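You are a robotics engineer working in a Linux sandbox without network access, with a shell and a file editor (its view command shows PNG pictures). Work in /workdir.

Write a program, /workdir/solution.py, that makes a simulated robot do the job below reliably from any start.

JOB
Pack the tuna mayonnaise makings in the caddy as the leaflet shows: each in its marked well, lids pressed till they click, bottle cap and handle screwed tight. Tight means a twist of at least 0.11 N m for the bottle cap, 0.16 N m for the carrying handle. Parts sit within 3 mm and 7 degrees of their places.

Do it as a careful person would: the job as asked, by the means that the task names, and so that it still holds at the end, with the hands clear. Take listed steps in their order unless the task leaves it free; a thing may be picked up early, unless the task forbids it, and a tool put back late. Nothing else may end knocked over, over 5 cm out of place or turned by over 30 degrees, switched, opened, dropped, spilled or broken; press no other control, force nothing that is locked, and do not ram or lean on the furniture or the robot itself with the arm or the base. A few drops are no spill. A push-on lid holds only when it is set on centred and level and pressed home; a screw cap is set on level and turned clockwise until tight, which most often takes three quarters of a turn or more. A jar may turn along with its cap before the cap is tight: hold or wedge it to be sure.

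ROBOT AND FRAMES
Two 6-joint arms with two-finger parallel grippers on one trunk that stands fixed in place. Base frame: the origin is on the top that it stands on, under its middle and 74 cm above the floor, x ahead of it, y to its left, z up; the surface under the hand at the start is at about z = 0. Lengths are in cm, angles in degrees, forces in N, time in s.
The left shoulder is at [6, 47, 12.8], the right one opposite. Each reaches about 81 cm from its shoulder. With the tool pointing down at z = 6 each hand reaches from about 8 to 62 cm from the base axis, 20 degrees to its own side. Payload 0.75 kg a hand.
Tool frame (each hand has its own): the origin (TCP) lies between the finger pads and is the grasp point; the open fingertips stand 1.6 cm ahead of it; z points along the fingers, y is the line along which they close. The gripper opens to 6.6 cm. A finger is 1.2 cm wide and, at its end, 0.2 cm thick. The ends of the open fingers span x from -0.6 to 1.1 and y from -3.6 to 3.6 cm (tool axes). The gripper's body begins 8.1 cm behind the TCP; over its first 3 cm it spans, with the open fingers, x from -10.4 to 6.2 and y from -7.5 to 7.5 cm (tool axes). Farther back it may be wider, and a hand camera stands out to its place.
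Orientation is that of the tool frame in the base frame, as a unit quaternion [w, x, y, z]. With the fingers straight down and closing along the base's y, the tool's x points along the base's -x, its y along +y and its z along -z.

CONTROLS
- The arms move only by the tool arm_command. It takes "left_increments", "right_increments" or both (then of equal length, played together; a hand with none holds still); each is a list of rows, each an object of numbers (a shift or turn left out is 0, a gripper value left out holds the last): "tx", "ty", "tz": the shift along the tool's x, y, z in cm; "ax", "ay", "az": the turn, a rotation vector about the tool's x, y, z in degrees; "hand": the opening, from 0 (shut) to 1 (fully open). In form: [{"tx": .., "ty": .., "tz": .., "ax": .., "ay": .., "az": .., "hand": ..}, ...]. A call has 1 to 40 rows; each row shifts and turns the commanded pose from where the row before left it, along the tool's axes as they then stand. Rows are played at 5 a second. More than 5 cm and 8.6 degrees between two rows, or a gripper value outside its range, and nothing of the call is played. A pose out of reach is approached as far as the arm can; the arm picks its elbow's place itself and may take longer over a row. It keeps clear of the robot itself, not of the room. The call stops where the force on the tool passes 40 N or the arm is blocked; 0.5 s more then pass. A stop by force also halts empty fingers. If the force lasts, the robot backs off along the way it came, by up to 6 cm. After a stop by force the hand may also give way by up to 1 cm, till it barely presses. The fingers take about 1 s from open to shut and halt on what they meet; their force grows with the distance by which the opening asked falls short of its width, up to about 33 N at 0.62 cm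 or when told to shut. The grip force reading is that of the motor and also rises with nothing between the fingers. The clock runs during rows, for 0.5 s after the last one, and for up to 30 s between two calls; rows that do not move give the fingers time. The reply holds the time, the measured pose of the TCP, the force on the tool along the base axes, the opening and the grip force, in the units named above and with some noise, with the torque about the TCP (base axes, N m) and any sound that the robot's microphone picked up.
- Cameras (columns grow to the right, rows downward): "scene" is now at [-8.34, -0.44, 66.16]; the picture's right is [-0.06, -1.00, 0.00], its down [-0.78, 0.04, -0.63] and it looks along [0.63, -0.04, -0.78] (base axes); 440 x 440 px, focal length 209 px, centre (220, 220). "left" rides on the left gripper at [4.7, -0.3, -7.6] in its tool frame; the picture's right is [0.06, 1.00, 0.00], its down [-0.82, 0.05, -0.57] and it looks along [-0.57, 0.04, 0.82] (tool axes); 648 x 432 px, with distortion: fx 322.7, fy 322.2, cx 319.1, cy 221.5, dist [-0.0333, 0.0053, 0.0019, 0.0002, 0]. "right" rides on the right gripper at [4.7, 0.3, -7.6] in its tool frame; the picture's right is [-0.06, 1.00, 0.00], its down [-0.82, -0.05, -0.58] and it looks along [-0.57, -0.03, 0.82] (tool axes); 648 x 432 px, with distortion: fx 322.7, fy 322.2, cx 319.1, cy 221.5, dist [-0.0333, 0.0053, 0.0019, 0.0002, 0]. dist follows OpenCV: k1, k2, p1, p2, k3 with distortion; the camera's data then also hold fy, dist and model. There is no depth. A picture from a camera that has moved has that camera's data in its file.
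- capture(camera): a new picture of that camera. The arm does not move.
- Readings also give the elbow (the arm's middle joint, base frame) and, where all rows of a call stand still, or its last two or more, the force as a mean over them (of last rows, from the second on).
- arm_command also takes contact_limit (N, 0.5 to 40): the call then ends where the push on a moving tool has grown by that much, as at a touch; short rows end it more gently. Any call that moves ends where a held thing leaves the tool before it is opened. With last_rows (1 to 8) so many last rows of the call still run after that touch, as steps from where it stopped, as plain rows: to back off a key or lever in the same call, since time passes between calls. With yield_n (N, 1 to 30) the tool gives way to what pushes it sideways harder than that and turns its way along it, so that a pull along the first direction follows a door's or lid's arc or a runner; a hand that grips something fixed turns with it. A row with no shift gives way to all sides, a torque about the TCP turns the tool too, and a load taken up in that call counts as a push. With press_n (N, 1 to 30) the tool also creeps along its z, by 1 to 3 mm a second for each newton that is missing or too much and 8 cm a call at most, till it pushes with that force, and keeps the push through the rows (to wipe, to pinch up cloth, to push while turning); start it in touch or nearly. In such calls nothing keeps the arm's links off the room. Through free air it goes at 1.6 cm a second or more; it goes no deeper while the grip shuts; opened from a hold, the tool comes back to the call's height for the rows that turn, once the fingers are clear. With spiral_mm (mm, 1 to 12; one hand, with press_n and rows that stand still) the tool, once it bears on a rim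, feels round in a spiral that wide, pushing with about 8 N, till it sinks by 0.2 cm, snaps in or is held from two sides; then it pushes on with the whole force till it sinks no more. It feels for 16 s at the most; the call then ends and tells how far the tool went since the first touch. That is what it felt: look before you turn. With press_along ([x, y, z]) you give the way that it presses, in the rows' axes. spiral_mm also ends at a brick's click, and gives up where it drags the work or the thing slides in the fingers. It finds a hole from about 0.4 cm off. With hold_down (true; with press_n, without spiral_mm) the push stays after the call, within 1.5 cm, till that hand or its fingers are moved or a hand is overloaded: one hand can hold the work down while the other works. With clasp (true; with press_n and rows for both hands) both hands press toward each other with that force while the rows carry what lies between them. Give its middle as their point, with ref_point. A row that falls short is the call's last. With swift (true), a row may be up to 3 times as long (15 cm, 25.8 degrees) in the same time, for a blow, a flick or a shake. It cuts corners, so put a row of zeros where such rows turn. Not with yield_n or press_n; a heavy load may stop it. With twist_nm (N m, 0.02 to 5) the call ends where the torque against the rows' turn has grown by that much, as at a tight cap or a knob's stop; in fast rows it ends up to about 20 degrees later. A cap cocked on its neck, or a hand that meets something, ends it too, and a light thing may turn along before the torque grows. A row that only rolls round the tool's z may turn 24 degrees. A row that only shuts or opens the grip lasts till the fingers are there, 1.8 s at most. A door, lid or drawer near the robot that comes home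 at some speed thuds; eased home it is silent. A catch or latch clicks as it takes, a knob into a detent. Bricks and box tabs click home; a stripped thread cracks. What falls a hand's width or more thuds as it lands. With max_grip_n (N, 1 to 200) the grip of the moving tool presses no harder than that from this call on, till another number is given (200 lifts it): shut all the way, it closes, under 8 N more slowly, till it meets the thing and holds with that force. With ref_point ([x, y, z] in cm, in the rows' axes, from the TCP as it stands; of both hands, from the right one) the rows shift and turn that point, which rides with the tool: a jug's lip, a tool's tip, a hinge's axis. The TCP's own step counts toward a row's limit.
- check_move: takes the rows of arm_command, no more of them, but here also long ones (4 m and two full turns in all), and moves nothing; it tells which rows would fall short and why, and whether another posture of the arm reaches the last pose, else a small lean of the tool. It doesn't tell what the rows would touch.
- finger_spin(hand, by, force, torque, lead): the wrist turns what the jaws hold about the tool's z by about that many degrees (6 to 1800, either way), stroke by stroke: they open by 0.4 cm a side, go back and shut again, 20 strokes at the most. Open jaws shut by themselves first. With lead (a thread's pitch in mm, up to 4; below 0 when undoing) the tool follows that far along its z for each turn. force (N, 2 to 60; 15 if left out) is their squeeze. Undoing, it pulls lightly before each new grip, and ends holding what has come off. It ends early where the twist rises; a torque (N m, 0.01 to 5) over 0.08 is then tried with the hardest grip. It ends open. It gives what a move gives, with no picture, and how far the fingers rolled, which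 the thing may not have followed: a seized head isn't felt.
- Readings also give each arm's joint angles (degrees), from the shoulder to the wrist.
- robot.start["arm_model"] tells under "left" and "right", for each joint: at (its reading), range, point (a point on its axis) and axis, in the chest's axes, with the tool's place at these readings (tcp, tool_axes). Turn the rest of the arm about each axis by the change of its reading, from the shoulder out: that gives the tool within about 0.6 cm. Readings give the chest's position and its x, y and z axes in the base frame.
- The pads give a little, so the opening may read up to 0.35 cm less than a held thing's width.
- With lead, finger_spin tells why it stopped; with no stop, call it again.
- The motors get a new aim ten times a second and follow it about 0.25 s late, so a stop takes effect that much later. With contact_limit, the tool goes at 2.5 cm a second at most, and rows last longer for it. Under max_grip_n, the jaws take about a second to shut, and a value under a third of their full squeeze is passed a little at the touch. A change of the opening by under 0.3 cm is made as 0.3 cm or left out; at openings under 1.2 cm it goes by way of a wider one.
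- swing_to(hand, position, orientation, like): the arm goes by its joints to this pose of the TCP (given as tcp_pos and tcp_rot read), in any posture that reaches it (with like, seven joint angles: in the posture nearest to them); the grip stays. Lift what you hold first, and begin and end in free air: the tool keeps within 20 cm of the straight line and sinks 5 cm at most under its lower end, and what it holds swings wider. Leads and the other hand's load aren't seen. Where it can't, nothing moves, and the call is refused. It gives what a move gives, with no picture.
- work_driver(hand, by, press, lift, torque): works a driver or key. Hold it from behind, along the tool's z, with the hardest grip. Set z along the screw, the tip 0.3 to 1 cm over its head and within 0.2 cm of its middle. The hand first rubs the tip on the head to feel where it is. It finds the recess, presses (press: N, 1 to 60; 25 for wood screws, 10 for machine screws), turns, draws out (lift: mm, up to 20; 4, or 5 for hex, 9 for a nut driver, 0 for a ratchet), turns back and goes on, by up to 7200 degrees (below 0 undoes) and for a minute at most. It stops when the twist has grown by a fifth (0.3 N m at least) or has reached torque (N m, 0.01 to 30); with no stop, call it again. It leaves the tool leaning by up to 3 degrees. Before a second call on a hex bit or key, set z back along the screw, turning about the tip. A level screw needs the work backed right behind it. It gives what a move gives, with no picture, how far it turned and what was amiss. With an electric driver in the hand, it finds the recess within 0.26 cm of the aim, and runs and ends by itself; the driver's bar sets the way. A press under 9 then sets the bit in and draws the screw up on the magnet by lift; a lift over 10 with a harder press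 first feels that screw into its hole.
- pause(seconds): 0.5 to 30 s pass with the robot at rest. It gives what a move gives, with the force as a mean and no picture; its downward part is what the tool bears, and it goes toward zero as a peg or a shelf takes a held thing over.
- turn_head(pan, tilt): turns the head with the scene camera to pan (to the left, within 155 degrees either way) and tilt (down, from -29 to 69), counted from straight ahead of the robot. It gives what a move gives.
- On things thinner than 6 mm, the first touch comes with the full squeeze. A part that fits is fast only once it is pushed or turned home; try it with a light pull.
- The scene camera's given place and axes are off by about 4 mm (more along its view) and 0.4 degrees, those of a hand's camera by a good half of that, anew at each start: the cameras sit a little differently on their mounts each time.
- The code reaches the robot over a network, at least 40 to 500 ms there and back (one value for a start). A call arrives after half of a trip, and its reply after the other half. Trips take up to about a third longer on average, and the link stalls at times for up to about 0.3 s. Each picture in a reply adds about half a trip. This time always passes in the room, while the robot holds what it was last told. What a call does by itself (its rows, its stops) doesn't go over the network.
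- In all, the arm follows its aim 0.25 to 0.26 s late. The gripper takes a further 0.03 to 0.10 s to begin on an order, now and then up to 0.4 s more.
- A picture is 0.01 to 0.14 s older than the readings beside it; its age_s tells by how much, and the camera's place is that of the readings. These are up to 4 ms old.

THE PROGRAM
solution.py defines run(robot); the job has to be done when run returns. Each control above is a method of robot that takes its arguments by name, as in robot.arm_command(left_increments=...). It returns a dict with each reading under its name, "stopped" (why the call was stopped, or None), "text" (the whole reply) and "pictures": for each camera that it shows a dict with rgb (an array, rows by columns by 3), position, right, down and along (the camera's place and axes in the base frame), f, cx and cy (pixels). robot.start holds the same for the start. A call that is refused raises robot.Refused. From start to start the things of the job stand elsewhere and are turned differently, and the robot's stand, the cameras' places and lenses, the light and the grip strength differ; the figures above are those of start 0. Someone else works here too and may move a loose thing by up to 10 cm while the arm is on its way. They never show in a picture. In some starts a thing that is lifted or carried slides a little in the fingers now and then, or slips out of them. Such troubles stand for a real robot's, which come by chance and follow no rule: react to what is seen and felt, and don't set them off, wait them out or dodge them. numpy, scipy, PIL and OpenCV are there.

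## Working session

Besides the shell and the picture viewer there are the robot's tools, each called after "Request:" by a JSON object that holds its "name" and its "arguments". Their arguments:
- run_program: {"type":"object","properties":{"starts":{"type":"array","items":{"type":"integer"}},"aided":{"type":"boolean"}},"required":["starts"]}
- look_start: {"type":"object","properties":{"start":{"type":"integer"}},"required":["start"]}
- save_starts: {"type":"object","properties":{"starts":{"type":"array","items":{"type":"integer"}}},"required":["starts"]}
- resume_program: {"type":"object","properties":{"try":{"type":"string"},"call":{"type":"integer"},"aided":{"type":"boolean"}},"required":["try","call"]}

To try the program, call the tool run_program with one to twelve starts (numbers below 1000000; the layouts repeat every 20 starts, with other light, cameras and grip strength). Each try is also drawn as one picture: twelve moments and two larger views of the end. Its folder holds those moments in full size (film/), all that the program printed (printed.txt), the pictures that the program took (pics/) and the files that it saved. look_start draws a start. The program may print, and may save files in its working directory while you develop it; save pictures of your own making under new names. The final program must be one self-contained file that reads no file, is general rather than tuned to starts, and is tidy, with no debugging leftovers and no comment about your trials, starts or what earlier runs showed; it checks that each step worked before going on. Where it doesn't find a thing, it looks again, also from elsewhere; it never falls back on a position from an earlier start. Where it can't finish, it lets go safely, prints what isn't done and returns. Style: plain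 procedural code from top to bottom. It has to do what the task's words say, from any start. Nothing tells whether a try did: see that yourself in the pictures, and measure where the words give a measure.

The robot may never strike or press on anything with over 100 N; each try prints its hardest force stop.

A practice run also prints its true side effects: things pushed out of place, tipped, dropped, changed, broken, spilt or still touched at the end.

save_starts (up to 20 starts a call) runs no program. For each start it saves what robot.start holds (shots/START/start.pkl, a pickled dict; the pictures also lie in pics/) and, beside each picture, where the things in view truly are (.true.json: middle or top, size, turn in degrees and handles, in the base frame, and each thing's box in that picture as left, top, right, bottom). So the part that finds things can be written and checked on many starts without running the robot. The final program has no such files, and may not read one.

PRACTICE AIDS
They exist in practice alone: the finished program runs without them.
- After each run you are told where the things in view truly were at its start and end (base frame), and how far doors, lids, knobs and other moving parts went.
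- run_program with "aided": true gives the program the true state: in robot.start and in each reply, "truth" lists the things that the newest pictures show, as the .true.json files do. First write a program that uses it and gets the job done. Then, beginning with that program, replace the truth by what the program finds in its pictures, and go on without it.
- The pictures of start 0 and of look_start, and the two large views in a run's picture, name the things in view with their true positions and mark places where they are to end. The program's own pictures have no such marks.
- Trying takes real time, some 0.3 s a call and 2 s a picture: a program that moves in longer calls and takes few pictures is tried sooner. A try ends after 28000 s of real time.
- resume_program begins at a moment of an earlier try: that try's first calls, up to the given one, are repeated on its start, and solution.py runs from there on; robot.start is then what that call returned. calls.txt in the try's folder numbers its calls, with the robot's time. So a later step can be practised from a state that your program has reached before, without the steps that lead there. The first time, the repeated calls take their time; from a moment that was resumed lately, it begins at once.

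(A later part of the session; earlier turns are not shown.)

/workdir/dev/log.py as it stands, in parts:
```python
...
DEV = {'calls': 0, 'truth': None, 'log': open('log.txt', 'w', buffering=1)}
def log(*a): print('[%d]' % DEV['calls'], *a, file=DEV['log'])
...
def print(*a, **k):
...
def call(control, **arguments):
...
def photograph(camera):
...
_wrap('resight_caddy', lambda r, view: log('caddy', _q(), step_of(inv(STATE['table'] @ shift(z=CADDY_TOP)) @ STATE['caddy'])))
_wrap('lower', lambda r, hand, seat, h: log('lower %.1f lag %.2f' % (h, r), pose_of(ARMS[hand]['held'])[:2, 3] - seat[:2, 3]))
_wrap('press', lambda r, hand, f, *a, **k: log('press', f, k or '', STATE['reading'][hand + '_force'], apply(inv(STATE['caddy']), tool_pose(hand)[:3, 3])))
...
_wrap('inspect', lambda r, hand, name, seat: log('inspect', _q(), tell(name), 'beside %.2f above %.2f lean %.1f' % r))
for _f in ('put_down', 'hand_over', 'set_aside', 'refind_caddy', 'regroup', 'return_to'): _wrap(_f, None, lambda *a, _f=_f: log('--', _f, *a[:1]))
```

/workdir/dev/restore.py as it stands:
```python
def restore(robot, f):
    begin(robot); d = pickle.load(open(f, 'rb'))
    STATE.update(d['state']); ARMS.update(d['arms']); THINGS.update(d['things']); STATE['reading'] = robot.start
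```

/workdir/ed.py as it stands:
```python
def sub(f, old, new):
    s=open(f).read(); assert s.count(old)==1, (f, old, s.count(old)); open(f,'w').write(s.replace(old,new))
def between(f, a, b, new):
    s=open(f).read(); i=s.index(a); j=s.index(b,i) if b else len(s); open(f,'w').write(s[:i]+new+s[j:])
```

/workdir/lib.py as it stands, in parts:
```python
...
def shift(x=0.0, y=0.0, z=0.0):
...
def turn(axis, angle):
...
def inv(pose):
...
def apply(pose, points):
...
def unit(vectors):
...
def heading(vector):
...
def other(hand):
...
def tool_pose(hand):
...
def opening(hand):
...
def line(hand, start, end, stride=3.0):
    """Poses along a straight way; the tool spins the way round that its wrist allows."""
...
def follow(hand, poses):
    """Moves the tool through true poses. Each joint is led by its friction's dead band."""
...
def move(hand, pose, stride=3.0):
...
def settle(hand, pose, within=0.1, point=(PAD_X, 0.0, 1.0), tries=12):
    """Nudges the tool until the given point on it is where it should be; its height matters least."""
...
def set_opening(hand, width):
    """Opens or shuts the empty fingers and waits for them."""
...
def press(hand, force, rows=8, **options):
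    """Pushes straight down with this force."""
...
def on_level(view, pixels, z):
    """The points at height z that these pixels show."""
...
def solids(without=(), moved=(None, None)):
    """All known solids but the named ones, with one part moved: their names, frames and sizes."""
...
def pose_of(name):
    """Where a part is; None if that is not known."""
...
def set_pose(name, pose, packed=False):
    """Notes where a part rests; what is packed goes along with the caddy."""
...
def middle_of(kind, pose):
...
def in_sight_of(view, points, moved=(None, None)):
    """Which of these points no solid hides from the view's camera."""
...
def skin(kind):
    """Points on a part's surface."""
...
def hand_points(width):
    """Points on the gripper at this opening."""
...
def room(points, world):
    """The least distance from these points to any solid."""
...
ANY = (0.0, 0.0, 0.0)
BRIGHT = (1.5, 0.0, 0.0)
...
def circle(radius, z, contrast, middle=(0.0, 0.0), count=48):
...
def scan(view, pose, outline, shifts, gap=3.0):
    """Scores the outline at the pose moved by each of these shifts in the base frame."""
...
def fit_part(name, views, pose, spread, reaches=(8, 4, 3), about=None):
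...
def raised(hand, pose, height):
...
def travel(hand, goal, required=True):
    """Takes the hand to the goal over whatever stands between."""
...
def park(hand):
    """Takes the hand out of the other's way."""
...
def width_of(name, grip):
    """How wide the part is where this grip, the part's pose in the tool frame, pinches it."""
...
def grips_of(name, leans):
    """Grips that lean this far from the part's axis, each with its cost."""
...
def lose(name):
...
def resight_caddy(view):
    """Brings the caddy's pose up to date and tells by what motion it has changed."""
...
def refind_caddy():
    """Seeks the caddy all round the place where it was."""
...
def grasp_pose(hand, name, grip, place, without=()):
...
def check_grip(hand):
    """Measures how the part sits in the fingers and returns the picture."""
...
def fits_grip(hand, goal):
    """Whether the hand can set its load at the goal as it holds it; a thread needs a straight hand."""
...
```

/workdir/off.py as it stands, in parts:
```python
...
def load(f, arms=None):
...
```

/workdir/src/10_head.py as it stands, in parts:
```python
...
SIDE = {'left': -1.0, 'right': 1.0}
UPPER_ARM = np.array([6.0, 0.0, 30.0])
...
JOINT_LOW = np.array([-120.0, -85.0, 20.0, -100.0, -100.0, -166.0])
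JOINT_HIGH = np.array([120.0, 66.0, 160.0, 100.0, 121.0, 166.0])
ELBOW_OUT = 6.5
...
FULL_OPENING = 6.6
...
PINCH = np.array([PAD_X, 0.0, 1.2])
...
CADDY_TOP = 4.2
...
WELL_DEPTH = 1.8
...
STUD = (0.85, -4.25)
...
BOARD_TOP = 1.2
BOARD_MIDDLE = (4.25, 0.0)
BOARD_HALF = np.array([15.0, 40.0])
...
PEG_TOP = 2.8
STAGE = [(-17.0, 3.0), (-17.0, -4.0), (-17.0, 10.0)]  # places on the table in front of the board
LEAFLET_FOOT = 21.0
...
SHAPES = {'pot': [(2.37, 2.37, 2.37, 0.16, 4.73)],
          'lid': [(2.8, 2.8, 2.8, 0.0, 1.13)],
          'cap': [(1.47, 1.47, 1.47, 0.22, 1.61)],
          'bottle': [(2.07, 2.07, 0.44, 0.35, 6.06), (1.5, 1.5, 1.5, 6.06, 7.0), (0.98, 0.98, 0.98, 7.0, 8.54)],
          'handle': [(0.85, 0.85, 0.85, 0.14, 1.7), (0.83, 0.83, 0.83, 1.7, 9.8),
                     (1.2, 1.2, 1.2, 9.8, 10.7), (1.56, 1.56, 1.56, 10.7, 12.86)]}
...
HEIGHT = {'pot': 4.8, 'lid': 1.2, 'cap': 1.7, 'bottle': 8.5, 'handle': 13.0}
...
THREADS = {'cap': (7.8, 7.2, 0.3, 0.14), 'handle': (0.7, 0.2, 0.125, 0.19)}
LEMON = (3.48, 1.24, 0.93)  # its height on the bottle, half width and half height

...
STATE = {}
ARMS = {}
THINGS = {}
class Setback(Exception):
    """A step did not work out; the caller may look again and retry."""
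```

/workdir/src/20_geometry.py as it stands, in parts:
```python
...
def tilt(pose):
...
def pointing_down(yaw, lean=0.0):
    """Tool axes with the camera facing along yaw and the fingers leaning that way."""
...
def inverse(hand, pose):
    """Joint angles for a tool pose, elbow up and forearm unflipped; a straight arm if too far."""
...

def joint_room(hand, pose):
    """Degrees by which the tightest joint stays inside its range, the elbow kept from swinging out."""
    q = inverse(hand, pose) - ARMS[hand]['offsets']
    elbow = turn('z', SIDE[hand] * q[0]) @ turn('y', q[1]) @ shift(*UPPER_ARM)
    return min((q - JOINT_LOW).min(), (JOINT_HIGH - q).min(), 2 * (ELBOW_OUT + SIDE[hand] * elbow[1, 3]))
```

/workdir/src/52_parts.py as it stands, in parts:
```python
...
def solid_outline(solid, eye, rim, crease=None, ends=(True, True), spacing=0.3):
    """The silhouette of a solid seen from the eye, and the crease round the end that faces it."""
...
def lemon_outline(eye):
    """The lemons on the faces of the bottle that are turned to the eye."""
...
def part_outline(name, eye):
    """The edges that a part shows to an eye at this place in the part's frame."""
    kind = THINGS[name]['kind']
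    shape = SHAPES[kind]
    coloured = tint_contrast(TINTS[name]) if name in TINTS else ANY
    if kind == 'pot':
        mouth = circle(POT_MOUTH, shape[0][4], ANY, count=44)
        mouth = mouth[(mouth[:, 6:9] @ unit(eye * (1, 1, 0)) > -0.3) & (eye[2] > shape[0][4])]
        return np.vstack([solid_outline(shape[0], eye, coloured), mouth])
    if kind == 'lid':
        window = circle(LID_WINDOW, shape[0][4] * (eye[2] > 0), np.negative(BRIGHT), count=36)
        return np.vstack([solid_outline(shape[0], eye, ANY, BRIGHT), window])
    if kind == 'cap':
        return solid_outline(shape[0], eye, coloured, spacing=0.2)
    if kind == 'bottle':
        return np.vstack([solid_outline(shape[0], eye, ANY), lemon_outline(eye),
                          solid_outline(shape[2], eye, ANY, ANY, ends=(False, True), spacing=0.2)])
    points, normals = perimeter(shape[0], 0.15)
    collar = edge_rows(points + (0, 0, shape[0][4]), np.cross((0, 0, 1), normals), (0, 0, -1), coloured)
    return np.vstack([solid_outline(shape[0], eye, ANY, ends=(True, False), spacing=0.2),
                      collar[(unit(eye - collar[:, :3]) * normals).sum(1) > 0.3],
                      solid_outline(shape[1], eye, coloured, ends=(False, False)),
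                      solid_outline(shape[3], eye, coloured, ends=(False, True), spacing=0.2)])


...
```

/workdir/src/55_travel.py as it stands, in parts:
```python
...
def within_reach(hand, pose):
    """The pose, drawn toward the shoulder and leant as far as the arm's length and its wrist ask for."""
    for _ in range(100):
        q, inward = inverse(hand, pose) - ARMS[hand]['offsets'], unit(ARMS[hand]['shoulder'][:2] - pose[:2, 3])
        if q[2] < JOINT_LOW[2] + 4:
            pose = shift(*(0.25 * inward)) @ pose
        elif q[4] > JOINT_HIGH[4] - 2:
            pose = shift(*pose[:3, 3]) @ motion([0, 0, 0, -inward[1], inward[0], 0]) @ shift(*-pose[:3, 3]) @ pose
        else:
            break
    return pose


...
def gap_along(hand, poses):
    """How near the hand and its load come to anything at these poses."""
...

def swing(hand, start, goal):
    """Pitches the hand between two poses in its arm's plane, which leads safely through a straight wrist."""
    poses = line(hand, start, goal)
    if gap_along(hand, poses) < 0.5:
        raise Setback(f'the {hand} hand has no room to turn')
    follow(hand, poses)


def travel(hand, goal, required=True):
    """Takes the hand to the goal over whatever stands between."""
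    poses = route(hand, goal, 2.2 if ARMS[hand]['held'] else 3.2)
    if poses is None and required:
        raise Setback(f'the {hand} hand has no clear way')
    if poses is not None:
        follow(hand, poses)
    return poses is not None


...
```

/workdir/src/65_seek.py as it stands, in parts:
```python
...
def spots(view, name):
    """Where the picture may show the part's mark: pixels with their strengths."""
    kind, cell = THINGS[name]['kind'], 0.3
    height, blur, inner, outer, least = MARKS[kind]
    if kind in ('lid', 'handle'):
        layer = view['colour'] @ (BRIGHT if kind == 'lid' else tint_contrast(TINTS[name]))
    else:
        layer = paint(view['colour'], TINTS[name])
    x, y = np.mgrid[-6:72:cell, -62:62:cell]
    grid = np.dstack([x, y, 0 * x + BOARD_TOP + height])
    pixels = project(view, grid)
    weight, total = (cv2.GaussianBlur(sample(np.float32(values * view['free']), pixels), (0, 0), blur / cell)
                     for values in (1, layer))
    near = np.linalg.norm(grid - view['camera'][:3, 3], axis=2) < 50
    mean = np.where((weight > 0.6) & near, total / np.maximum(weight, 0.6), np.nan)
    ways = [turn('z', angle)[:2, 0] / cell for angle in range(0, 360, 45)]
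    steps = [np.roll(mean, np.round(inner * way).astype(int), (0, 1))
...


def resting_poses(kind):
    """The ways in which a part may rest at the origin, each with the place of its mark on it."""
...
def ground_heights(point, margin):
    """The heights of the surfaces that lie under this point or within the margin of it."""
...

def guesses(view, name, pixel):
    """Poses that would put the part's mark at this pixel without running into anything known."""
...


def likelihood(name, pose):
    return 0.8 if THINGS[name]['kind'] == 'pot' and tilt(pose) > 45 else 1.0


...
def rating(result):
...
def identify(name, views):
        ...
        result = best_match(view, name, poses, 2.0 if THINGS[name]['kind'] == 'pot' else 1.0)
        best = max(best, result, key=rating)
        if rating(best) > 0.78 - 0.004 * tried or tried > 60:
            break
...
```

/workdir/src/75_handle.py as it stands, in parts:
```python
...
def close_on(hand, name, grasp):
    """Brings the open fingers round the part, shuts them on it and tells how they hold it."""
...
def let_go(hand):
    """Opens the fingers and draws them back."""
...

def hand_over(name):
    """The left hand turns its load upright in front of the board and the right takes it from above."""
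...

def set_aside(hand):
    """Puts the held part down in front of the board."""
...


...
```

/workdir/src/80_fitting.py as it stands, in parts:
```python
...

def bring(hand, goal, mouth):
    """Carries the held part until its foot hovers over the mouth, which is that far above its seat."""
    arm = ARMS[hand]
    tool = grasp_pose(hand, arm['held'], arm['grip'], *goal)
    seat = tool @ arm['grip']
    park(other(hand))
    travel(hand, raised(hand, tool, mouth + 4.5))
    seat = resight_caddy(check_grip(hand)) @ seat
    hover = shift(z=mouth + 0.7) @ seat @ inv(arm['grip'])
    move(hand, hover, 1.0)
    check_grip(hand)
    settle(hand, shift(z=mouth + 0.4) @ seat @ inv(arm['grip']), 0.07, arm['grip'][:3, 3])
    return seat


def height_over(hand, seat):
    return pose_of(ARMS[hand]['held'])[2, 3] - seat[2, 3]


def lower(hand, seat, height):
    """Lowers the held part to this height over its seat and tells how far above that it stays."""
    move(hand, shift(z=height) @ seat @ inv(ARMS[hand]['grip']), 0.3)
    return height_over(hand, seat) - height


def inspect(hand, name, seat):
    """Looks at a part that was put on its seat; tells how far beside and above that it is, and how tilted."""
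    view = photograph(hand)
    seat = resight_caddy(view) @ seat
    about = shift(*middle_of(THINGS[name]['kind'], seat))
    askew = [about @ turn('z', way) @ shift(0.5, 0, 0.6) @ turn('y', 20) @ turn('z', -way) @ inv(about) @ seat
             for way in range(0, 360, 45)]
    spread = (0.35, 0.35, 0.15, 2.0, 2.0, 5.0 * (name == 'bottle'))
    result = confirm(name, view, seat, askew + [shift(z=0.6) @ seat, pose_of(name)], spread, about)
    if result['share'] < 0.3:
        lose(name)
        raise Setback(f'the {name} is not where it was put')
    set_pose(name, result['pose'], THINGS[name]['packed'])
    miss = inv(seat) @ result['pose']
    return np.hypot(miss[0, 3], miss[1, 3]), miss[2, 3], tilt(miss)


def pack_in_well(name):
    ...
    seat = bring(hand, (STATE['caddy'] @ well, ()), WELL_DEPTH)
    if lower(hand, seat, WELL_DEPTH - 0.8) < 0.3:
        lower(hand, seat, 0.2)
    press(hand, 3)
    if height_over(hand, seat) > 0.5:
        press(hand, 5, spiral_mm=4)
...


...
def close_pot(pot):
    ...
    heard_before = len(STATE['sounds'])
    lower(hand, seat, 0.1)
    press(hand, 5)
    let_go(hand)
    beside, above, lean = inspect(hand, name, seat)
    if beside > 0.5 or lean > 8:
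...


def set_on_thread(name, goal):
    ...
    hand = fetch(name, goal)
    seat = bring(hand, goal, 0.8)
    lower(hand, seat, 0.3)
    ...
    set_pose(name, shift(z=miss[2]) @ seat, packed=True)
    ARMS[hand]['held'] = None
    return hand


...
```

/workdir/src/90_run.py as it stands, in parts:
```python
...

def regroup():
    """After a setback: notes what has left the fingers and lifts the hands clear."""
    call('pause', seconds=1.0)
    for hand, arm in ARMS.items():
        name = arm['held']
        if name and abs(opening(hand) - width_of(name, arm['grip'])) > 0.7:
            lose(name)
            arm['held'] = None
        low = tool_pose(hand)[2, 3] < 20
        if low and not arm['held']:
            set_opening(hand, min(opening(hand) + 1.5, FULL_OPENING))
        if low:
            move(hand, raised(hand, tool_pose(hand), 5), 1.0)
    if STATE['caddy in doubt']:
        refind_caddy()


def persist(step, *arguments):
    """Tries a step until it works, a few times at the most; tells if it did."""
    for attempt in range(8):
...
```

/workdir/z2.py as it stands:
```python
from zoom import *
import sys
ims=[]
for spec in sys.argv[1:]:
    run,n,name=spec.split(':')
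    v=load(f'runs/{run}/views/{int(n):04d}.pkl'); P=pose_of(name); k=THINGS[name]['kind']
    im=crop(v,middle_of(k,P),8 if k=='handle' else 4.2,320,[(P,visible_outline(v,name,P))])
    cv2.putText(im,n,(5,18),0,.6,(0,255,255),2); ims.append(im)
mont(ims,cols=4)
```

View /workdir/v/a.png

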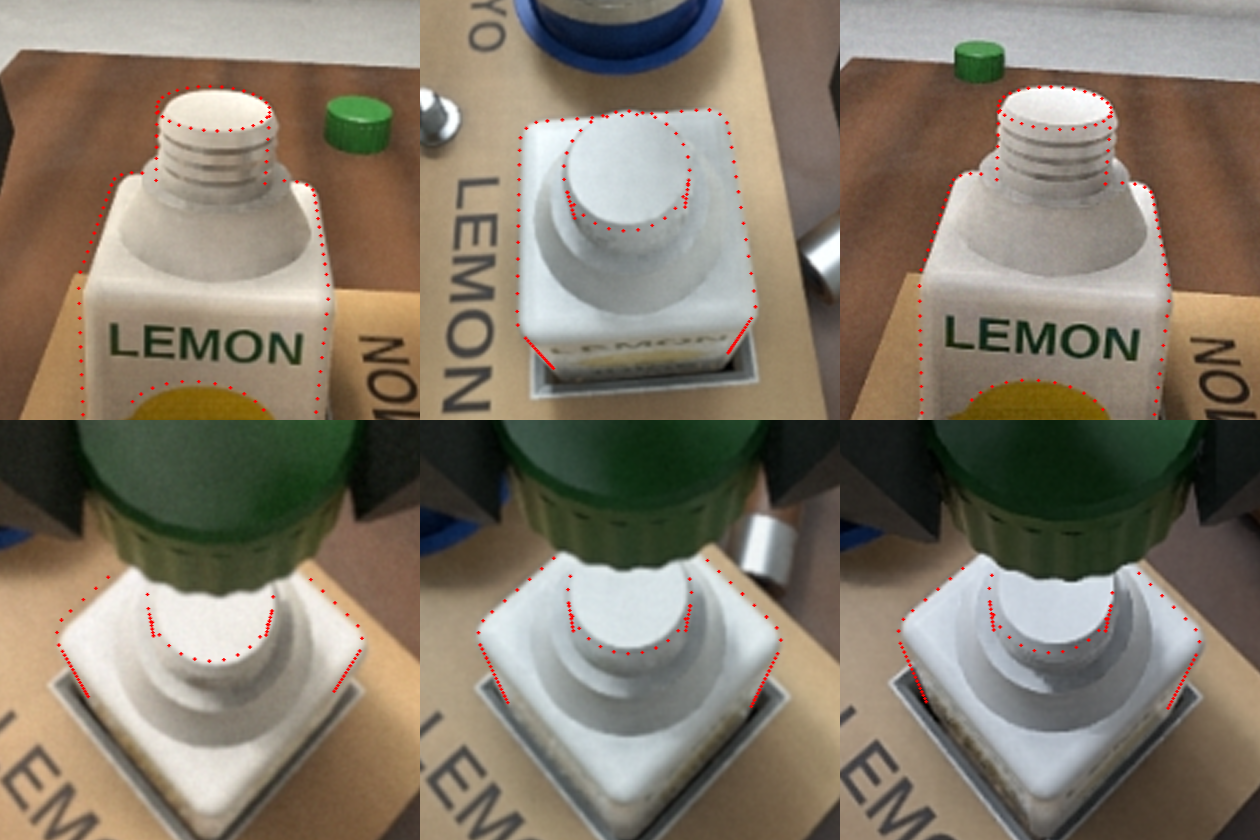

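```bash
cd /workdir && export OMP_NUM_THREADS=1 && cat > an14.py <<'E'
from zoom import *
S=[]
for r,n in (('025_start35',463),('025_start20',411),('025_start32',448),('025_start23',467),('025_start35',477),('025_start20',423),('025_start23',479),('025_start32',461),('021_start7',455),('025_start35',523)):
    v=load(f'runs/{r}/views/{n:04d}.pkl'); resight_caddy(v); P=pose_of('bottle')
    P=shift(P[0,3],P[1,3],STATE['caddy'][2,3]-WELL_DEPTH)@turn('z',heading(P[:3,0]))
    res=fit_part('bottle',[v],P,(0.3,0.3,0,0,0,3),(8,4,3)); P=res['pose']
    t=[t for t in v['truth'] if 'juice' in t['name']][0]
    print(r,n,res['agree'],'%.2f'%res['share'],apply(STATE['true_caddy']@inv(STATE['caddy']),P[:3,3]),t['centre'])
    eye=apply(inv(P),v['camera'][:3,3]); row={}
    for key,(rs,zs,con) in {'neck':(np.arange(.8,1.1,.02),np.arange(8.3,8.7,.02),BRIGHT),'shoulder':(np.arange(1.6,2.0,.02),np.arange(5.8,6.3,.02),np.negative(BRIGHT))}.items():
        o=circle(np.mean(rs),np.mean(zs),con); keep=in_sight_of(v,apply(P,o[:,:3])+(0,0,0.15))&(o[:,6:9]@unit(eye*(1,1,0))>-0.3)
        row[key]=np.array([[scan(v,P,circle(a,z,con)[keep],np.zeros((1,3)),gap=1.0)[0] for z in zs] for a in rs]),rs,zs
    S.append(row)
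for key in S[0]:
    M=sum(s[key][0] for s in S); _,rs,zs=S[0][key]; i,j=np.unravel_index(M.argmax(),M.shape); print(key,rs[i],zs[j],M.max()/len(S))
    for s in S: i,j=np.unravel_index(s[key][0].argmax(),M.shape); print('   %.2f %.2f %.2f'%(rs[i],zs[j],s[key][0].max()),end=';')
    print()
E
python3 an14.py
```

```text
025_start35 463 94 0.76 [ 37.78 -11.46   2.4 ] [37.8, -11.6, 6.7]
025_start20 411 66 0.58 [ 37.67 -11.48   2.4 ] [37.7, -11.4, 6.7]
025_start32 448 100 0.81 [ 37.79 -11.45   2.4 ] [37.8, -11.6, 6.7]
025_start23 467 74 0.59 [ 37.81 -11.64   2.39] [37.8, -11.5, 6.7]
025_start35 477 43 0.61 [ 37.81 -11.52   2.4 ] [37.8, -11.6, 6.7]
025_start20 423 36 0.47 [ 37.73 -11.44   2.4 ] [37.7, -11.4, 6.7]
025_start23 479 43 0.59 [ 37.87 -11.53   2.4 ] [37.8, -11.5, 6.7]
025_start32 461 38 0.52 [ 37.8  -11.53   2.4 ] [37.8, -11.6, 6.7]
021_start7 455 33 0.48 [ 37.7  -11.37   2.4 ] [37.8, -11.5, 6.7]
025_start35 523 42 0.59 [ 37.69 -11.43   2.4 ] [37.8, -11.5, 6.7]
neck 0.9600000000000002 8.559999999999995 0.4297313445321099
   1.06 8.32 0.69;   0.90 8.62 0.38;   1.04 8.30 0.74;   0.92 8.58 0.72;   0.96 8.32 0.48;   0.88 8.30 0.47;   0.92 8.30 0.69;   0.96 8.40 0.47;   0.98 8.50 0.54;   0.96 8.46 0.51;
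shoulder 1.7800000000000002 6.27999999999999 0.29016410314558594
   1.76 6.28 0.33;   1.74 6.28 0.28;   1.74 6.26 0.34;   1.74 6.28 0.50;   1.80 6.10 0.33;   1.72 5.86 0.34;   1.78 5.92 0.45;   1.78 6.04 0.33;   1.82 6.26 0.32;   1.78 6.14 0.31;
```

```bash
cd /workdir && export OMP_NUM_THREADS=1 && grep -n "^\[3[6-9][0-9]\]\|^\[4[0-2][0-9]\]" runs/025_start23/log.txt | sed -n '1,32p' | cut -c1-170; python3 z2.py "025_start23:396:lid 5"
```

```text
180:[363] look 111/0.92/0.92 lid 5 true [53.4, 23.0, 1.2] t14 | err [-0.2   0.2  -0.06] tilt 14.0
181:[370] look 110/0.92/0.92 lid 5 true [53.4, 23.0, 1.2] t14 | err [-0.19  0.17 -0.06] tilt 14.1
182:[373] closed 5.49 q [25.5 35.  76.8  4.5 58.8 13.5]
183:[375] grip 92/0.88/0.00 lid 5 true [53.1, 22.9, 3.2] t15 | err [-0.14  0.21 -0.14] tilt 15.0
184:[377] grip 91/0.88/0.00 lid 5 true [27.3, -3.2, 12.3] t2 | err [-0.01 -0.    0.01] tilt 1.7
185:[377] caddy 80/0.92/0.00 [ 0.03  0.02 -0.01 -0.    0.   -0.08]
186:[379] grip 90/0.87/0.00 lid 5 true [27.4, -3.5, 8.7] t0 | err [-0.06  0.02  0.02] tilt 0.6
187:[392] lower 0.1 lag 0.66 [ 0.12 -0.27]
188:[393] press 5  [-0.4, 0.1, 4.4] [-4.32 -0.22  4.99]
189:[396] caddy 136/0.93/0.00 [ 0.04  0.03  0.02 -0.   -0.   -0.04]
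190:[396] inspect 120/0.98/0.00 lid 5 true [27.6, -3.4, 7.4] t13 | err [-0.01  0.06  0.08] tilt 13.0 beside 0.14 above 0.38 lean 13.0
191:[396] >> Setback: the lid 5 does not lie true on the tuna pot.
192:[396] -- regroup
193:[399] pick right lid 5 lean 0
194:[403] look 104/0.91/0.91 lid 5 true [27.6, -3.4, 7.4] t13 | err [-0.05 -0.01 -0.02] tilt 12.7
195:[407] look 101/0.89/0.89 lid 5 true [27.6, -3.4, 7.4] t13 | err [-0.07  0.05 -0.03] tilt 12.2
196:[411] closed 5.42 q [60.5 25.  83.8  6.1 65.   7.4]
197:[413] grip 67/0.68/0.00 lid 5 true [27.4, -3.5, 10.3] t12 | err [-0.09  0.    0.03] tilt 12.2
198:[415] grip 57/0.58/0.00 lid 5 true [27.6, -3.2, 12.7] t1 | err [-0.02 -0.04  0.1 ] tilt 0.4
199:[415] caddy 125/0.97/0.00 [ 0.03 -0.   -0.01  0.04  0.03  0.07]
200:[417] grip 81/0.82/0.00 lid 5 true [27.7, -3.0, 8.5] t1 | err [-0.04 -0.02  0.12] tilt 0.4
201:[419] lower 0.1 lag -0.03 [-0.06  0.09]
202:[420] press 5  [0.8, 0.7, 8.0] [-4.29  0.16  3.9 ]
203:[423] caddy 146/0.92/0.00 [0.02 0.03 0.   0.02 0.03 0.02]
204:[423] inspect 105/0.91/0.00 lid 5 true [27.5, -3.0, 7.1] t0 | err [-0.03  0.01  0.02] tilt 0.1 beside 0.14 above 0.02 lean 0.1
205:[427] press 10  [-1.1, 0.0, 11.6] [-4.03  0.39  5.16]
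206:[428] press 16  [-0.5, 0.4, 16.8] [-3.98  0.45  5.16]
207:[429] heard: snap
208:[429] press 22  [-2.9, -4.4, 23.7] [-4.01  0.44  5.06]
```

View /workdir/v/a.png

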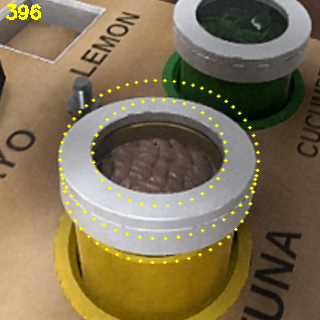

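```bash
cd /workdir && export OMP_NUM_THREADS=1 && python3 - <<'E'
from ed import *
between('src/80_fitting.py','def bring(','def inspect(','''def bring(hand, goal, mouth):
    """Carries the held part over its seat, whose mouth lies that far above it, and measures both afresh."""
    arm = ARMS[hand]
    tool = grasp_pose(hand, arm['held'], arm['grip'], *goal)
    seat = tool @ arm['grip']
    park(other(hand))
    travel(hand, raised(hand, tool, mouth + 4.5))
    view = check_grip(hand)
    seat = resight_caddy(view) @ seat
    if 'bottle' in goal[1]:
        before = pose_of('bottle')
        set_pose('bottle', fit_part('bottle', [view], before, (0.2, 0.2, 0, 0, 0, 2))['pose'], packed=True)
        seat = shift(*(pose_of('bottle') - before)[:3, 3]) @ seat
    return seat


def height_over(hand, seat):
    return pose_of(ARMS[hand]['held'])[2, 3] - seat[2, 3]


def lower(hand, seat, height):
    """Lowers the held part in short steps that undo its drift; tells if it gets below this height over its seat."""
    for _ in range(int((height_over(hand, seat) - height + 1.1) / 0.3)):
        miss = pose_of(ARMS[hand]['held'])[:3, 3] - seat[:3, 3]
        if miss[2] > height:
            move(hand, shift(-miss[0], -miss[1], -0.3) @ tool_pose(hand))
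    return height_over(hand, seat) < height


def insert(hand, seat, mouth, tries):
    """Feeds the held part through the mouth, lifting it again where it lands on the rim; tells if it is in."""
    arm = ARMS[hand]
    for attempt in range(tries):
        aim = shift(*(0.1 * (attempt > 1) * turn('z', 135 * attempt)[:2, 0])) @ seat
        move(hand, shift(z=mouth + 0.9) @ aim @ inv(arm['grip']), 1.0)
        check_grip(hand)
        if not fits_grip(hand, (seat, tuple(THINGS) + ('stud',))):
            raise Setback(f'the {arm["held"]} has turned in the fingers')
        settle(hand, shift(z=mouth + 0.8) @ aim @ inv(arm['grip']), 0.15, arm['grip'][:3, 3])
        if lower(hand, aim, mouth - 0.45):
            return True
    return False


''')
sub('src/52_parts.py',"""        return np.vstack([solid_outline(shape[0], eye, ANY), lemon_outline(eye),
""","""        shoulder = circle(SHOULDER, shape[0][4] + 0.05, np.negative(BRIGHT), count=32)
        shoulder = shoulder[(shoulder[:, 6:9] @ unit(eye * (1, 1, 0)) > -0.3) & (unit(eye - shoulder[:, :3])[:, 2] > 0.5)]
        return np.vstack([solid_outline(shape[0], eye, ANY), lemon_outline(eye), shoulder,
""")
sub('src/10_head.py',"LEMON = (","SHOULDER = 1.78\nLEMON = (")
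sub('src/10_head.py',"(0.98, 0.98, 0.98, 7.0, 8.54)","(0.95, 0.95, 0.95, 7.0, 8.52)")
sub('src/10_head.py',"'cap': [(1.47, 1.47, 1.47, 0.22, 1.61)]","'cap': [(1.48, 1.48, 1.48, 0.15, 1.61)]")
sub('dev/log.py',"""log('lower %.1f lag %.2f' % (h, r), pose_of(ARMS[hand]['held'])[:2, 3] - seat[:2, 3])""","""log('lower %.2f' % h, r, pose_of(ARMS[hand]['held'])[:3, 3] - seat[:3, 3])""")
E
cp runs/025_start35/views/0477.pkl res.pkl
cat > dev/peck.py <<'E'
def run(robot):
    restore(robot, '/workdir/res.pkl')
    hand = 'right'; name = ARMS[hand]['held']; arm = ARMS[hand]
    def state():
        photograph(hand)
        t = {t['name']: t for t in DEV['truth']}
        me = t.get('bottle cap' if name == 'cap' else 'carrying handle'); bo = t.get('lemon juice bottle', me)
        return me['centre'], me['tilt'], bo['centre'], bo['tilt']
    for k in range(14):
        goal = (pose_of('bottle') @ shift(z=THREADS[name][0]), ('bottle',)) if name == 'cap' else (STATE['caddy'] @ shift(*STUD, THREADS[name][0]), ('stud',))
        seat = bring(hand, goal, 0.75); c0 = DEV['calls']
        ok = insert(hand, seat, 0.75, 1)
        log('peck', ok, DEV['calls'] - c0, pose_of(name)[:3, 3] - seat[:3, 3], apply(STATE['true_caddy'] @ inv(STATE['caddy']), seat[:3, 3]), state())
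        move(hand, shift(z=2) @ tool_pose(hand), 0.5)
E
./build.sh dev/log.py dev/restore.py dev/peck.py
```

```text
(no output)
```

Request:
{"name": "resume_program", "arguments": {"try": "025_start35", "call": 479, "aided": true}}

```text
start 35: the program ran to its end; ended at 1146 s after 159 calls; force stops 0; side effects: caddy cap is still touched; picture: runs/029_start35/film.png
truly, at the start (base frame, cm): red tomato pot middle [37.0, 34.9, 3.6], turned 6.0 degrees; yellow tuna pot middle [24.0, -30.4, 3.6], turned -172.0 degrees; green cucumber pot middle [31.8, 18.4, 3.6], turned -73.0 degrees; purple olive pot middle [26.7, -21.4, 3.6], turned -132.0 degrees; blue mayonnaise pot middle [47.3, 2.2, 3.6], turned 74.0 degrees; lemon juice bottle middle [50.1, 31.8, 5.5], turned -139.0 degrees; pot lid middle [35.5, -21.2, 1.8], turned 124.0 degrees; pot lid middle [30.0, -40.7, 1.8], turned -63.0 degrees; pot lid middle [40.0, 25.0, 1.8], turned -90.0 degrees; pot lid middle [43.8, 15.1, 1.8], turned 159.0 degrees; pot lid middle [48.1, -24.6, 1.8], turned 56.0 degrees; bottle cap middle [31.9, -31.8, 2.1], turned 95.0 degrees; carrying handle middle [47.2, -10.0, 7.7], turned -90.0 degrees; wooden caddy middle [31.8, -3.0, 3.4], turned -90.0 degrees; makings board middle [36.0, -3.0, 1.4], turned -90.0 degrees; caddy leaflet middle [63.0, -3.0, 13.3], turned -90.0 degrees
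truly, at the end (base frame, cm): red tomato pot middle [27.5, 5.4, 4.8], turned -33.0 degrees; yellow tuna pot middle [27.6, -3.1, 4.8], turned -150.0 degrees; green cucumber pot middle [27.6, -11.5, 4.8], turned -93.0 degrees; purple olive pot middle [37.8, 5.4, 4.8], turned -122.0 degrees; blue mayonnaise pot middle [37.8, -3.0, 4.8], turned 65.0 degrees; lemon juice bottle middle [37.7, -11.7, 8.0], turned -90.0 degrees; pot lid middle [27.5, 5.4, 7.0], turned 125.0 degrees; pot lid middle [37.8, -3.0, 7.0], turned 16.0 degrees; pot lid middle [37.8, 5.4, 7.0], turned -109.0 degrees; pot lid middle [27.6, -3.1, 7.0], turned 120.0 degrees; pot lid middle [27.6, -11.5, 7.0], turned 56.0 degrees; bottle cap middle [37.6, -11.8, 12.4], turned 122.0 degrees; carrying handle middle [47.2, -10.0, 7.7], turned -90.0 degrees; wooden caddy middle [31.8, -3.0, 3.4], turned -90.0 degrees; makings board middle [36.0, -3.0, 1.4], turned -90.0 degrees; caddy leaflet middle [63.0, -3.0, 13.3], turned -90.0 degrees
```

```bash
cd /workdir && grep "peck\|Setb" runs/029_start35/log.txt | cut -d' ' -f3- | sed 's/  */ /g' | cut -c1-160
```

```text
True 7 [-0.02 -0.11 0.24] [ 37.79 -11.55 10.2 ] ([37.8, -11.7, 11.3], 0, [37.8, -11.6, 6.7], 0)
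True 7 [-0.05 -0.01 0.25] [ 37.76 -11.57 10.2 ] ([37.8, -11.6, 11.4], 1, [37.8, -11.6, 6.7], 0)
True 8 [ 0. -0.04 -0.03] [ 37.77 -11.55 10.2 ] ([37.9, -11.6, 11.1], 0, [37.9, -11.6, 6.7], 0)
True 7 [-0.07 -0.03 0.02] [ 37.6 -11.72 10.2 ] ([37.6, -11.8, 11.1], 2, [37.7, -11.7, 6.7], 2)
True 8 [-0.04 -0.01 0.12] [ 37.54 -11.75 10.2 ] ([37.6, -11.8, 11.2], 1, [37.7, -11.7, 6.8], 1)
True 7 [-0.09 -0.09 0.12] [ 37.52 -11.75 10.2 ] ([37.5, -11.9, 11.2], 3, [37.7, -11.7, 6.8], 3)
True 6 [-0.08 -0.06 0.21] [ 37.53 -11.77 10.2 ] ([37.5, -11.8, 11.3], 4, [37.7, -11.6, 6.9], 4)
True 7 [-0.15 -0.03 0.17] [ 37.54 -11.73 10.2 ] ([37.4, -11.8, 11.3], 3, [37.6, -11.7, 6.9], 3)
True 8 [-0.05 0.03 0.24] [ 37.55 -11.76 10.2 ] ([37.5, -11.8, 11.4], 3, [37.7, -11.6, 7.0], 3)
True 8 [-0.16 -0.08 0.05] [ 37.54 -11.78 10.2 ] ([37.5, -11.9, 11.2], 2, [37.6, -11.7, 6.8], 2)
True 7 [-0.09 -0.01 0.1 ] [ 37.54 -11.9 10.2 ] ([37.5, -11.9, 11.2], 4, [37.7, -11.7, 6.8], 4)
True 8 [-0.05 0.06 0.17] [ 37.54 -11.7 10.2 ] ([37.5, -11.7, 11.3], 2, [37.7, -11.6, 6.9], 2)
True 7 [-0.07 -0.08 0.09] [ 37.49 -11.68 10.2 ] ([37.5, -11.8, 11.2], 3, [37.6, -11.6, 6.8], 3)
True 8 [-0.02 0.08 0.1 ] [ 37.54 -11.74 10.2 ] ([37.6, -11.7, 11.2], 2, [37.8, -11.6, 6.8], 2)
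```

```bash
cd /workdir && export OMP_NUM_THREADS=1
python3 - <<'E'
from ed import *
# fitting
sub('src/80_fitting.py',"""    if lower(hand, seat, WELL_DEPTH - 0.8) < 0.3:
        lower(hand, seat, 0.2)
    press(hand, 3)
""","""    if insert(hand, seat, WELL_DEPTH, 2):
        move(hand, shift(z=0.2) @ seat @ inv(ARMS[hand]['grip']), 0.3)
    press(hand, 3)
""")
sub('src/80_fitting.py',"""    lower(hand, seat, 0.1)
    press(hand, 5)
    let_go(hand)
""","""    insert(hand, seat, 0.7, 2)
    press(hand, 5)
    if height_over(hand, seat) > 0.4:
        raise Setback(f'the {name} does not slip over the {pot} pot')
    let_go(hand)
""")
between('src/80_fitting.py',"    seat = bring(hand, goal, 0.8)","    ARMS[hand]['held'] = None\n    return hand","""    seat = bring(hand, goal, 0.75)
    if not insert(hand, seat, 0.75, 4):
        raise Setback(f'the {name} does not go on its thread')
    press(hand, 5)
    set_pose(name, seat, packed=True)
""")
# geometry / travel
between('src/20_geometry.py','def joint_room(',None,'''def elbow_room(hand, q):
    """How much farther the elbow may swing out to its side."""
    return ELBOW_OUT + SIDE[hand] * (turn('z', SIDE[hand] * q[0]) @ turn('y', q[1]) @ shift(*UPPER_ARM))[1, 3]


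def joint_room(hand, pose):
    """Degrees by which the tightest joint stays inside its range, the elbow kept from swinging out."""
    q = inverse(hand, pose) - ARMS[hand]['offsets']
    return min((q - JOINT_LOW).min(), (JOINT_HIGH - q).min(), 2 * elbow_room(hand, q))
''')
sub('src/55_travel.py','''    """The pose, drawn toward the shoulder and leant as far as the arm's length and its wrist ask for."""''','''    """The pose, shifted and leant as far as the arm's length, its elbow and its wrist ask for."""''')
sub('src/55_travel.py',"""        elif q[4] > JOINT_HIGH[4] - 2:""","""        elif elbow_room(hand, q) < 0.2:
            pose = shift(0.25 * (q[1] < 0), 0.25 * SIDE[hand] * (q[1] >= 0)) @ pose
        elif q[4] > JOINT_HIGH[4] - 2:""")
between('src/55_travel.py','def swing(','def travel(','''def in_plane(hand, place, lean):
    """The tool pose at this place that leans straight away from its shoulder."""
    return shift(*place) @ pointing_down(heading(place - ARMS[hand]['shoulder']), lean)


def swing(hand, goal):
    """Pitches the hand to a pose in its arm's plane, which leads safely through a straight wrist."""
    now = tool_pose(hand)
    start = in_plane(hand, now[:3, 3], 180 - tilt(now))
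    for lift in (shift(z=height) for height in (0, 3, 6, 10, 15)):
        poses = line(hand, start, lift @ start) + line(hand, lift @ start, lift @ goal)
        if gap_along(hand, poses[1:]) > 0.5:
            return follow(hand, poses)
    raise Setback(f'the {hand} hand has no room to turn')


''')
between('src/75_handle.py','def hand_over(','def set_aside(','''def end_hand_over():
    """Parts the hands and turns the left one down again."""
    level = tool_pose('left')
    if not ARMS['left']['held']:
        move('left', level @ shift(z=-5), 1.0)
    park('right')
    swing('left', in_plane('left', apply(level, (0, 0, -8)) * (1, 1, 0) + (0, 0, 13), 0))
    park('left')


def hand_over(name):
    """The left hand turns its load upright in front of the board and the right takes it from above."""
    left, world = ARMS['left'], solids((name, 'table', 'board', *SIDE))
    spots = [apply(STATE['table'], (*spot, 0)) for spot in STAGE[:3]]
    spot = max(spots, key=lambda place: min(room(place + (0, 0, 3), world), 7.0))
    level = in_plane('left', spot, heading((-left['grip'][2, 2], -left['grip'][0, 2])) % 360) @ shift(*-PINCH)
    load = np.vstack([hand_points(opening('left')), apply(left['grip'], skin(THINGS[name]['kind']))])
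    level = shift(z=3.0 - apply(level, load)[:, 2].min()) @ level
    travel('left', in_plane('left', spot + (0, 0, 13), 0))
    swing('left', level)
    settle('left', level, 0.3)
    check_grip('left')
    grip = grips_of(name, [0])[0][0]
    set_opening('right', FULL_OPENING)
    travel('right', raised('right', grasp_pose('right', name, grip, pose_of(name)), 5.5))
    spread = (0.5, 0.5, 0.5, 1.5, 1.5, 2 * (name == 'bottle'))
    result = fit_part(name, [photograph('right')], pose_of(name), spread, (20, 10, 4, 3))
    STATE['last'] = result
    left['grip'] = inv(tool_pose('left')) @ result['pose']
    grip = close_on('right', name, grasp_pose('right', name, grip, pose_of(name)))
    set_opening('left', FULL_OPENING)
    left['held'] = None
    ARMS['right'].update(held=name, grip=grip)
    end_hand_over()
    check_grip('right')


''')
sub('src/10_head.py',"STAGE = [(-17.0, 3.0), (-17.0, -4.0), (-17.0, 10.0)]  # places on the table in front of the board","STAGE = [(-17.0, y) for y in (3, -4, 10, -11, 17)]  # places on the table in front of the board")
between('src/90_run.py','def regroup(','def persist(','''def regroup():
    """After a setback: notes what has left the fingers and lifts the hands clear."""
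    call('pause', seconds=1.0)
    for hand, arm in ARMS.items():
        name, now = arm['held'], tool_pose(hand)
        if name and abs(opening(hand) - width_of(name, arm['grip'])) > 0.7:
            lose(name)
            arm['held'] = None
        if now[2, 3] < 20 and not arm['held']:
            set_opening(hand, min(opening(hand) + 1.5, FULL_OPENING))
        if now[2, 3] < 20 and tilt(now) > 120:
            move(hand, raised(hand, now, 5), 1.0)
    if tilt(tool_pose('left')) <= 120:
        end_hand_over()
    if STATE['caddy in doubt']:
        refind_caddy()


''')
# seeking
sub('src/65_seek.py',"x, y = np.mgrid[-6:72:cell, -62:62:cell]","x, y = np.mgrid[-6:68:cell, -62:62:cell]")
between('src/65_seek.py','def guesses(','def likelihood(','''def leaning(pose):
    """The pose of a lid on the table, propped up on the board where it reaches over its edge."""
    place, radius = apply(inv(STATE['table']), pose[:3, 3])[:2] - BOARD_MIDDLE, SHAPES['lid'][0][0]
    beyond = np.abs(place) - BOARD_HALF
    if beyond.max() > radius:
        return pose
    rise = BOARD_TOP / (radius + max(beyond.max(), 0.2))
    outward = heading(STATE['table'][:2, :2] @ (np.sign(place) * (beyond == beyond.max())))
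    return pose @ shift(z=radius * rise) @ turn('z', outward) @ turn('y', np.degrees(np.arcsin(rise)))


def is_taken(view, name, pose):
    """Whether the picture shows another known part in the direction of this pose."""
    eye = view['camera'][:3, 3]
    ray = unit(middle_of(THINGS[name]['kind'], pose) - eye)
    others = [middle_of(thing['kind'], pose_of(known)) for known, thing in THINGS.items()
              if known != name and pose_of(known) is not None]
    return any(np.linalg.norm(np.cross(middle - eye, ray)) < 1.8 for middle in others)


def guesses(view, name, pixel):
    """Poses that would put the part's mark at this pixel without running into anything known."""
    kind, world, found = THINGS[name]['kind'], solids((name, 'table', 'board', 'wall', 'peg', 'stud', *SIDE)), []
    for pose, mark in resting_poses(kind):
        at = apply(pose, mark)
        for ground in (0.0, BOARD_TOP, CADDY_TOP):
            point = on_level(view, pixel, ground + at[2])[0]
            guess = shift(*(point - at)) @ pose
            sight = point + np.linspace(0, 0.6, 14)[:, None] * (view['camera'][:3, 3] - point)
            facing = kind != 'bottle' or unit(view['camera'][:3, 3] - point) @ pose[:3, 0] < -0.2
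            if (facing and ground in ground_heights(middle_of(kind, guess), 1.0) and room(sight, world) > -0.2
                    and room(apply(guess, [(0, 0, 1), (0, 0, HEIGHT[kind])]), world) > 0):
                found.append(leaning(guess) if kind == 'lid' and not ground else guess)
    return [guess for guess in found if not is_taken(view, name, guess)]


''')
sub('src/65_seek.py',"""        best = max(best, result, key=rating)
""","""        if rating(result) > rating(best) and not is_taken(view, name, result['pose']):
            best = result
""")
sub('dev/log.py',"'return_to')","'return_to', 'end_hand_over')")
E
./build.sh dev/log.py; cat ev3.py | head -40
```

```text
from zoom import *
ims=[]
def show(run,n,name,half,h=None,size=400):
    f=[x for x in files(run) if int(x[-8:-4])>=n][0]; v=load(f); STATE.setdefault('table',STATE['caddy']@shift(z=-4.2))
    for t in THINGS.values(): t.setdefault('packed',False)
    k=THINGS[name]['kind']; P=pose_of(name)
    r=fit_part(name,[v],P,(.4,.4,.4,2,2,2),(16,8,4,3)); P=r['pose']
    o=part_outline(name,apply(inv(P),v['camera'][:3,3])); o=o[in_sight_of(v,apply(P,o[:,:3]),(name,P))]
    im=crop(v,apply(P,[0,0,HEIGHT[k]/2 if h is None else h]),half,size,[(P,o)]); cv2.putText(im,'%s %d %.2f'%(f[-8:-4],r['agree'],r['share']),(2,12),0,.45,(255,0,255),1); ims.append(im)
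show('020_start0',475,'handle',7); show('020_start0',479,'handle',3,2); show('020_start0',495,'handle',5,9); show('020_start0',511,'handle',5,9)
show('015_start0',355,'bottle',5); show('015_start0',370,'bottle',4.5); show('017_start0',385,'cap',2.5); show('017_start0',395,'cap',2.5)
def near(run,n):
    f=[x for x in files(run) if int(x[-8:-4])>=n][0]; v=load(f)
    for t in THINGS.values(): t.setdefault('packed',False)
    return min(WELLS,key=lambda p:np.linalg.norm(pose_of(p)[:3,3]-v['tool'][:3,3]))
F=[int(x[-8:-4]) for x in files('009_start0') if int(x[-8:-4])>38]
for n in (F[0],F[1],F[4],F[9]): show('009_start0',n,near('009_start0',n),3.8)
mont(ims,'v/a.png',4)
```

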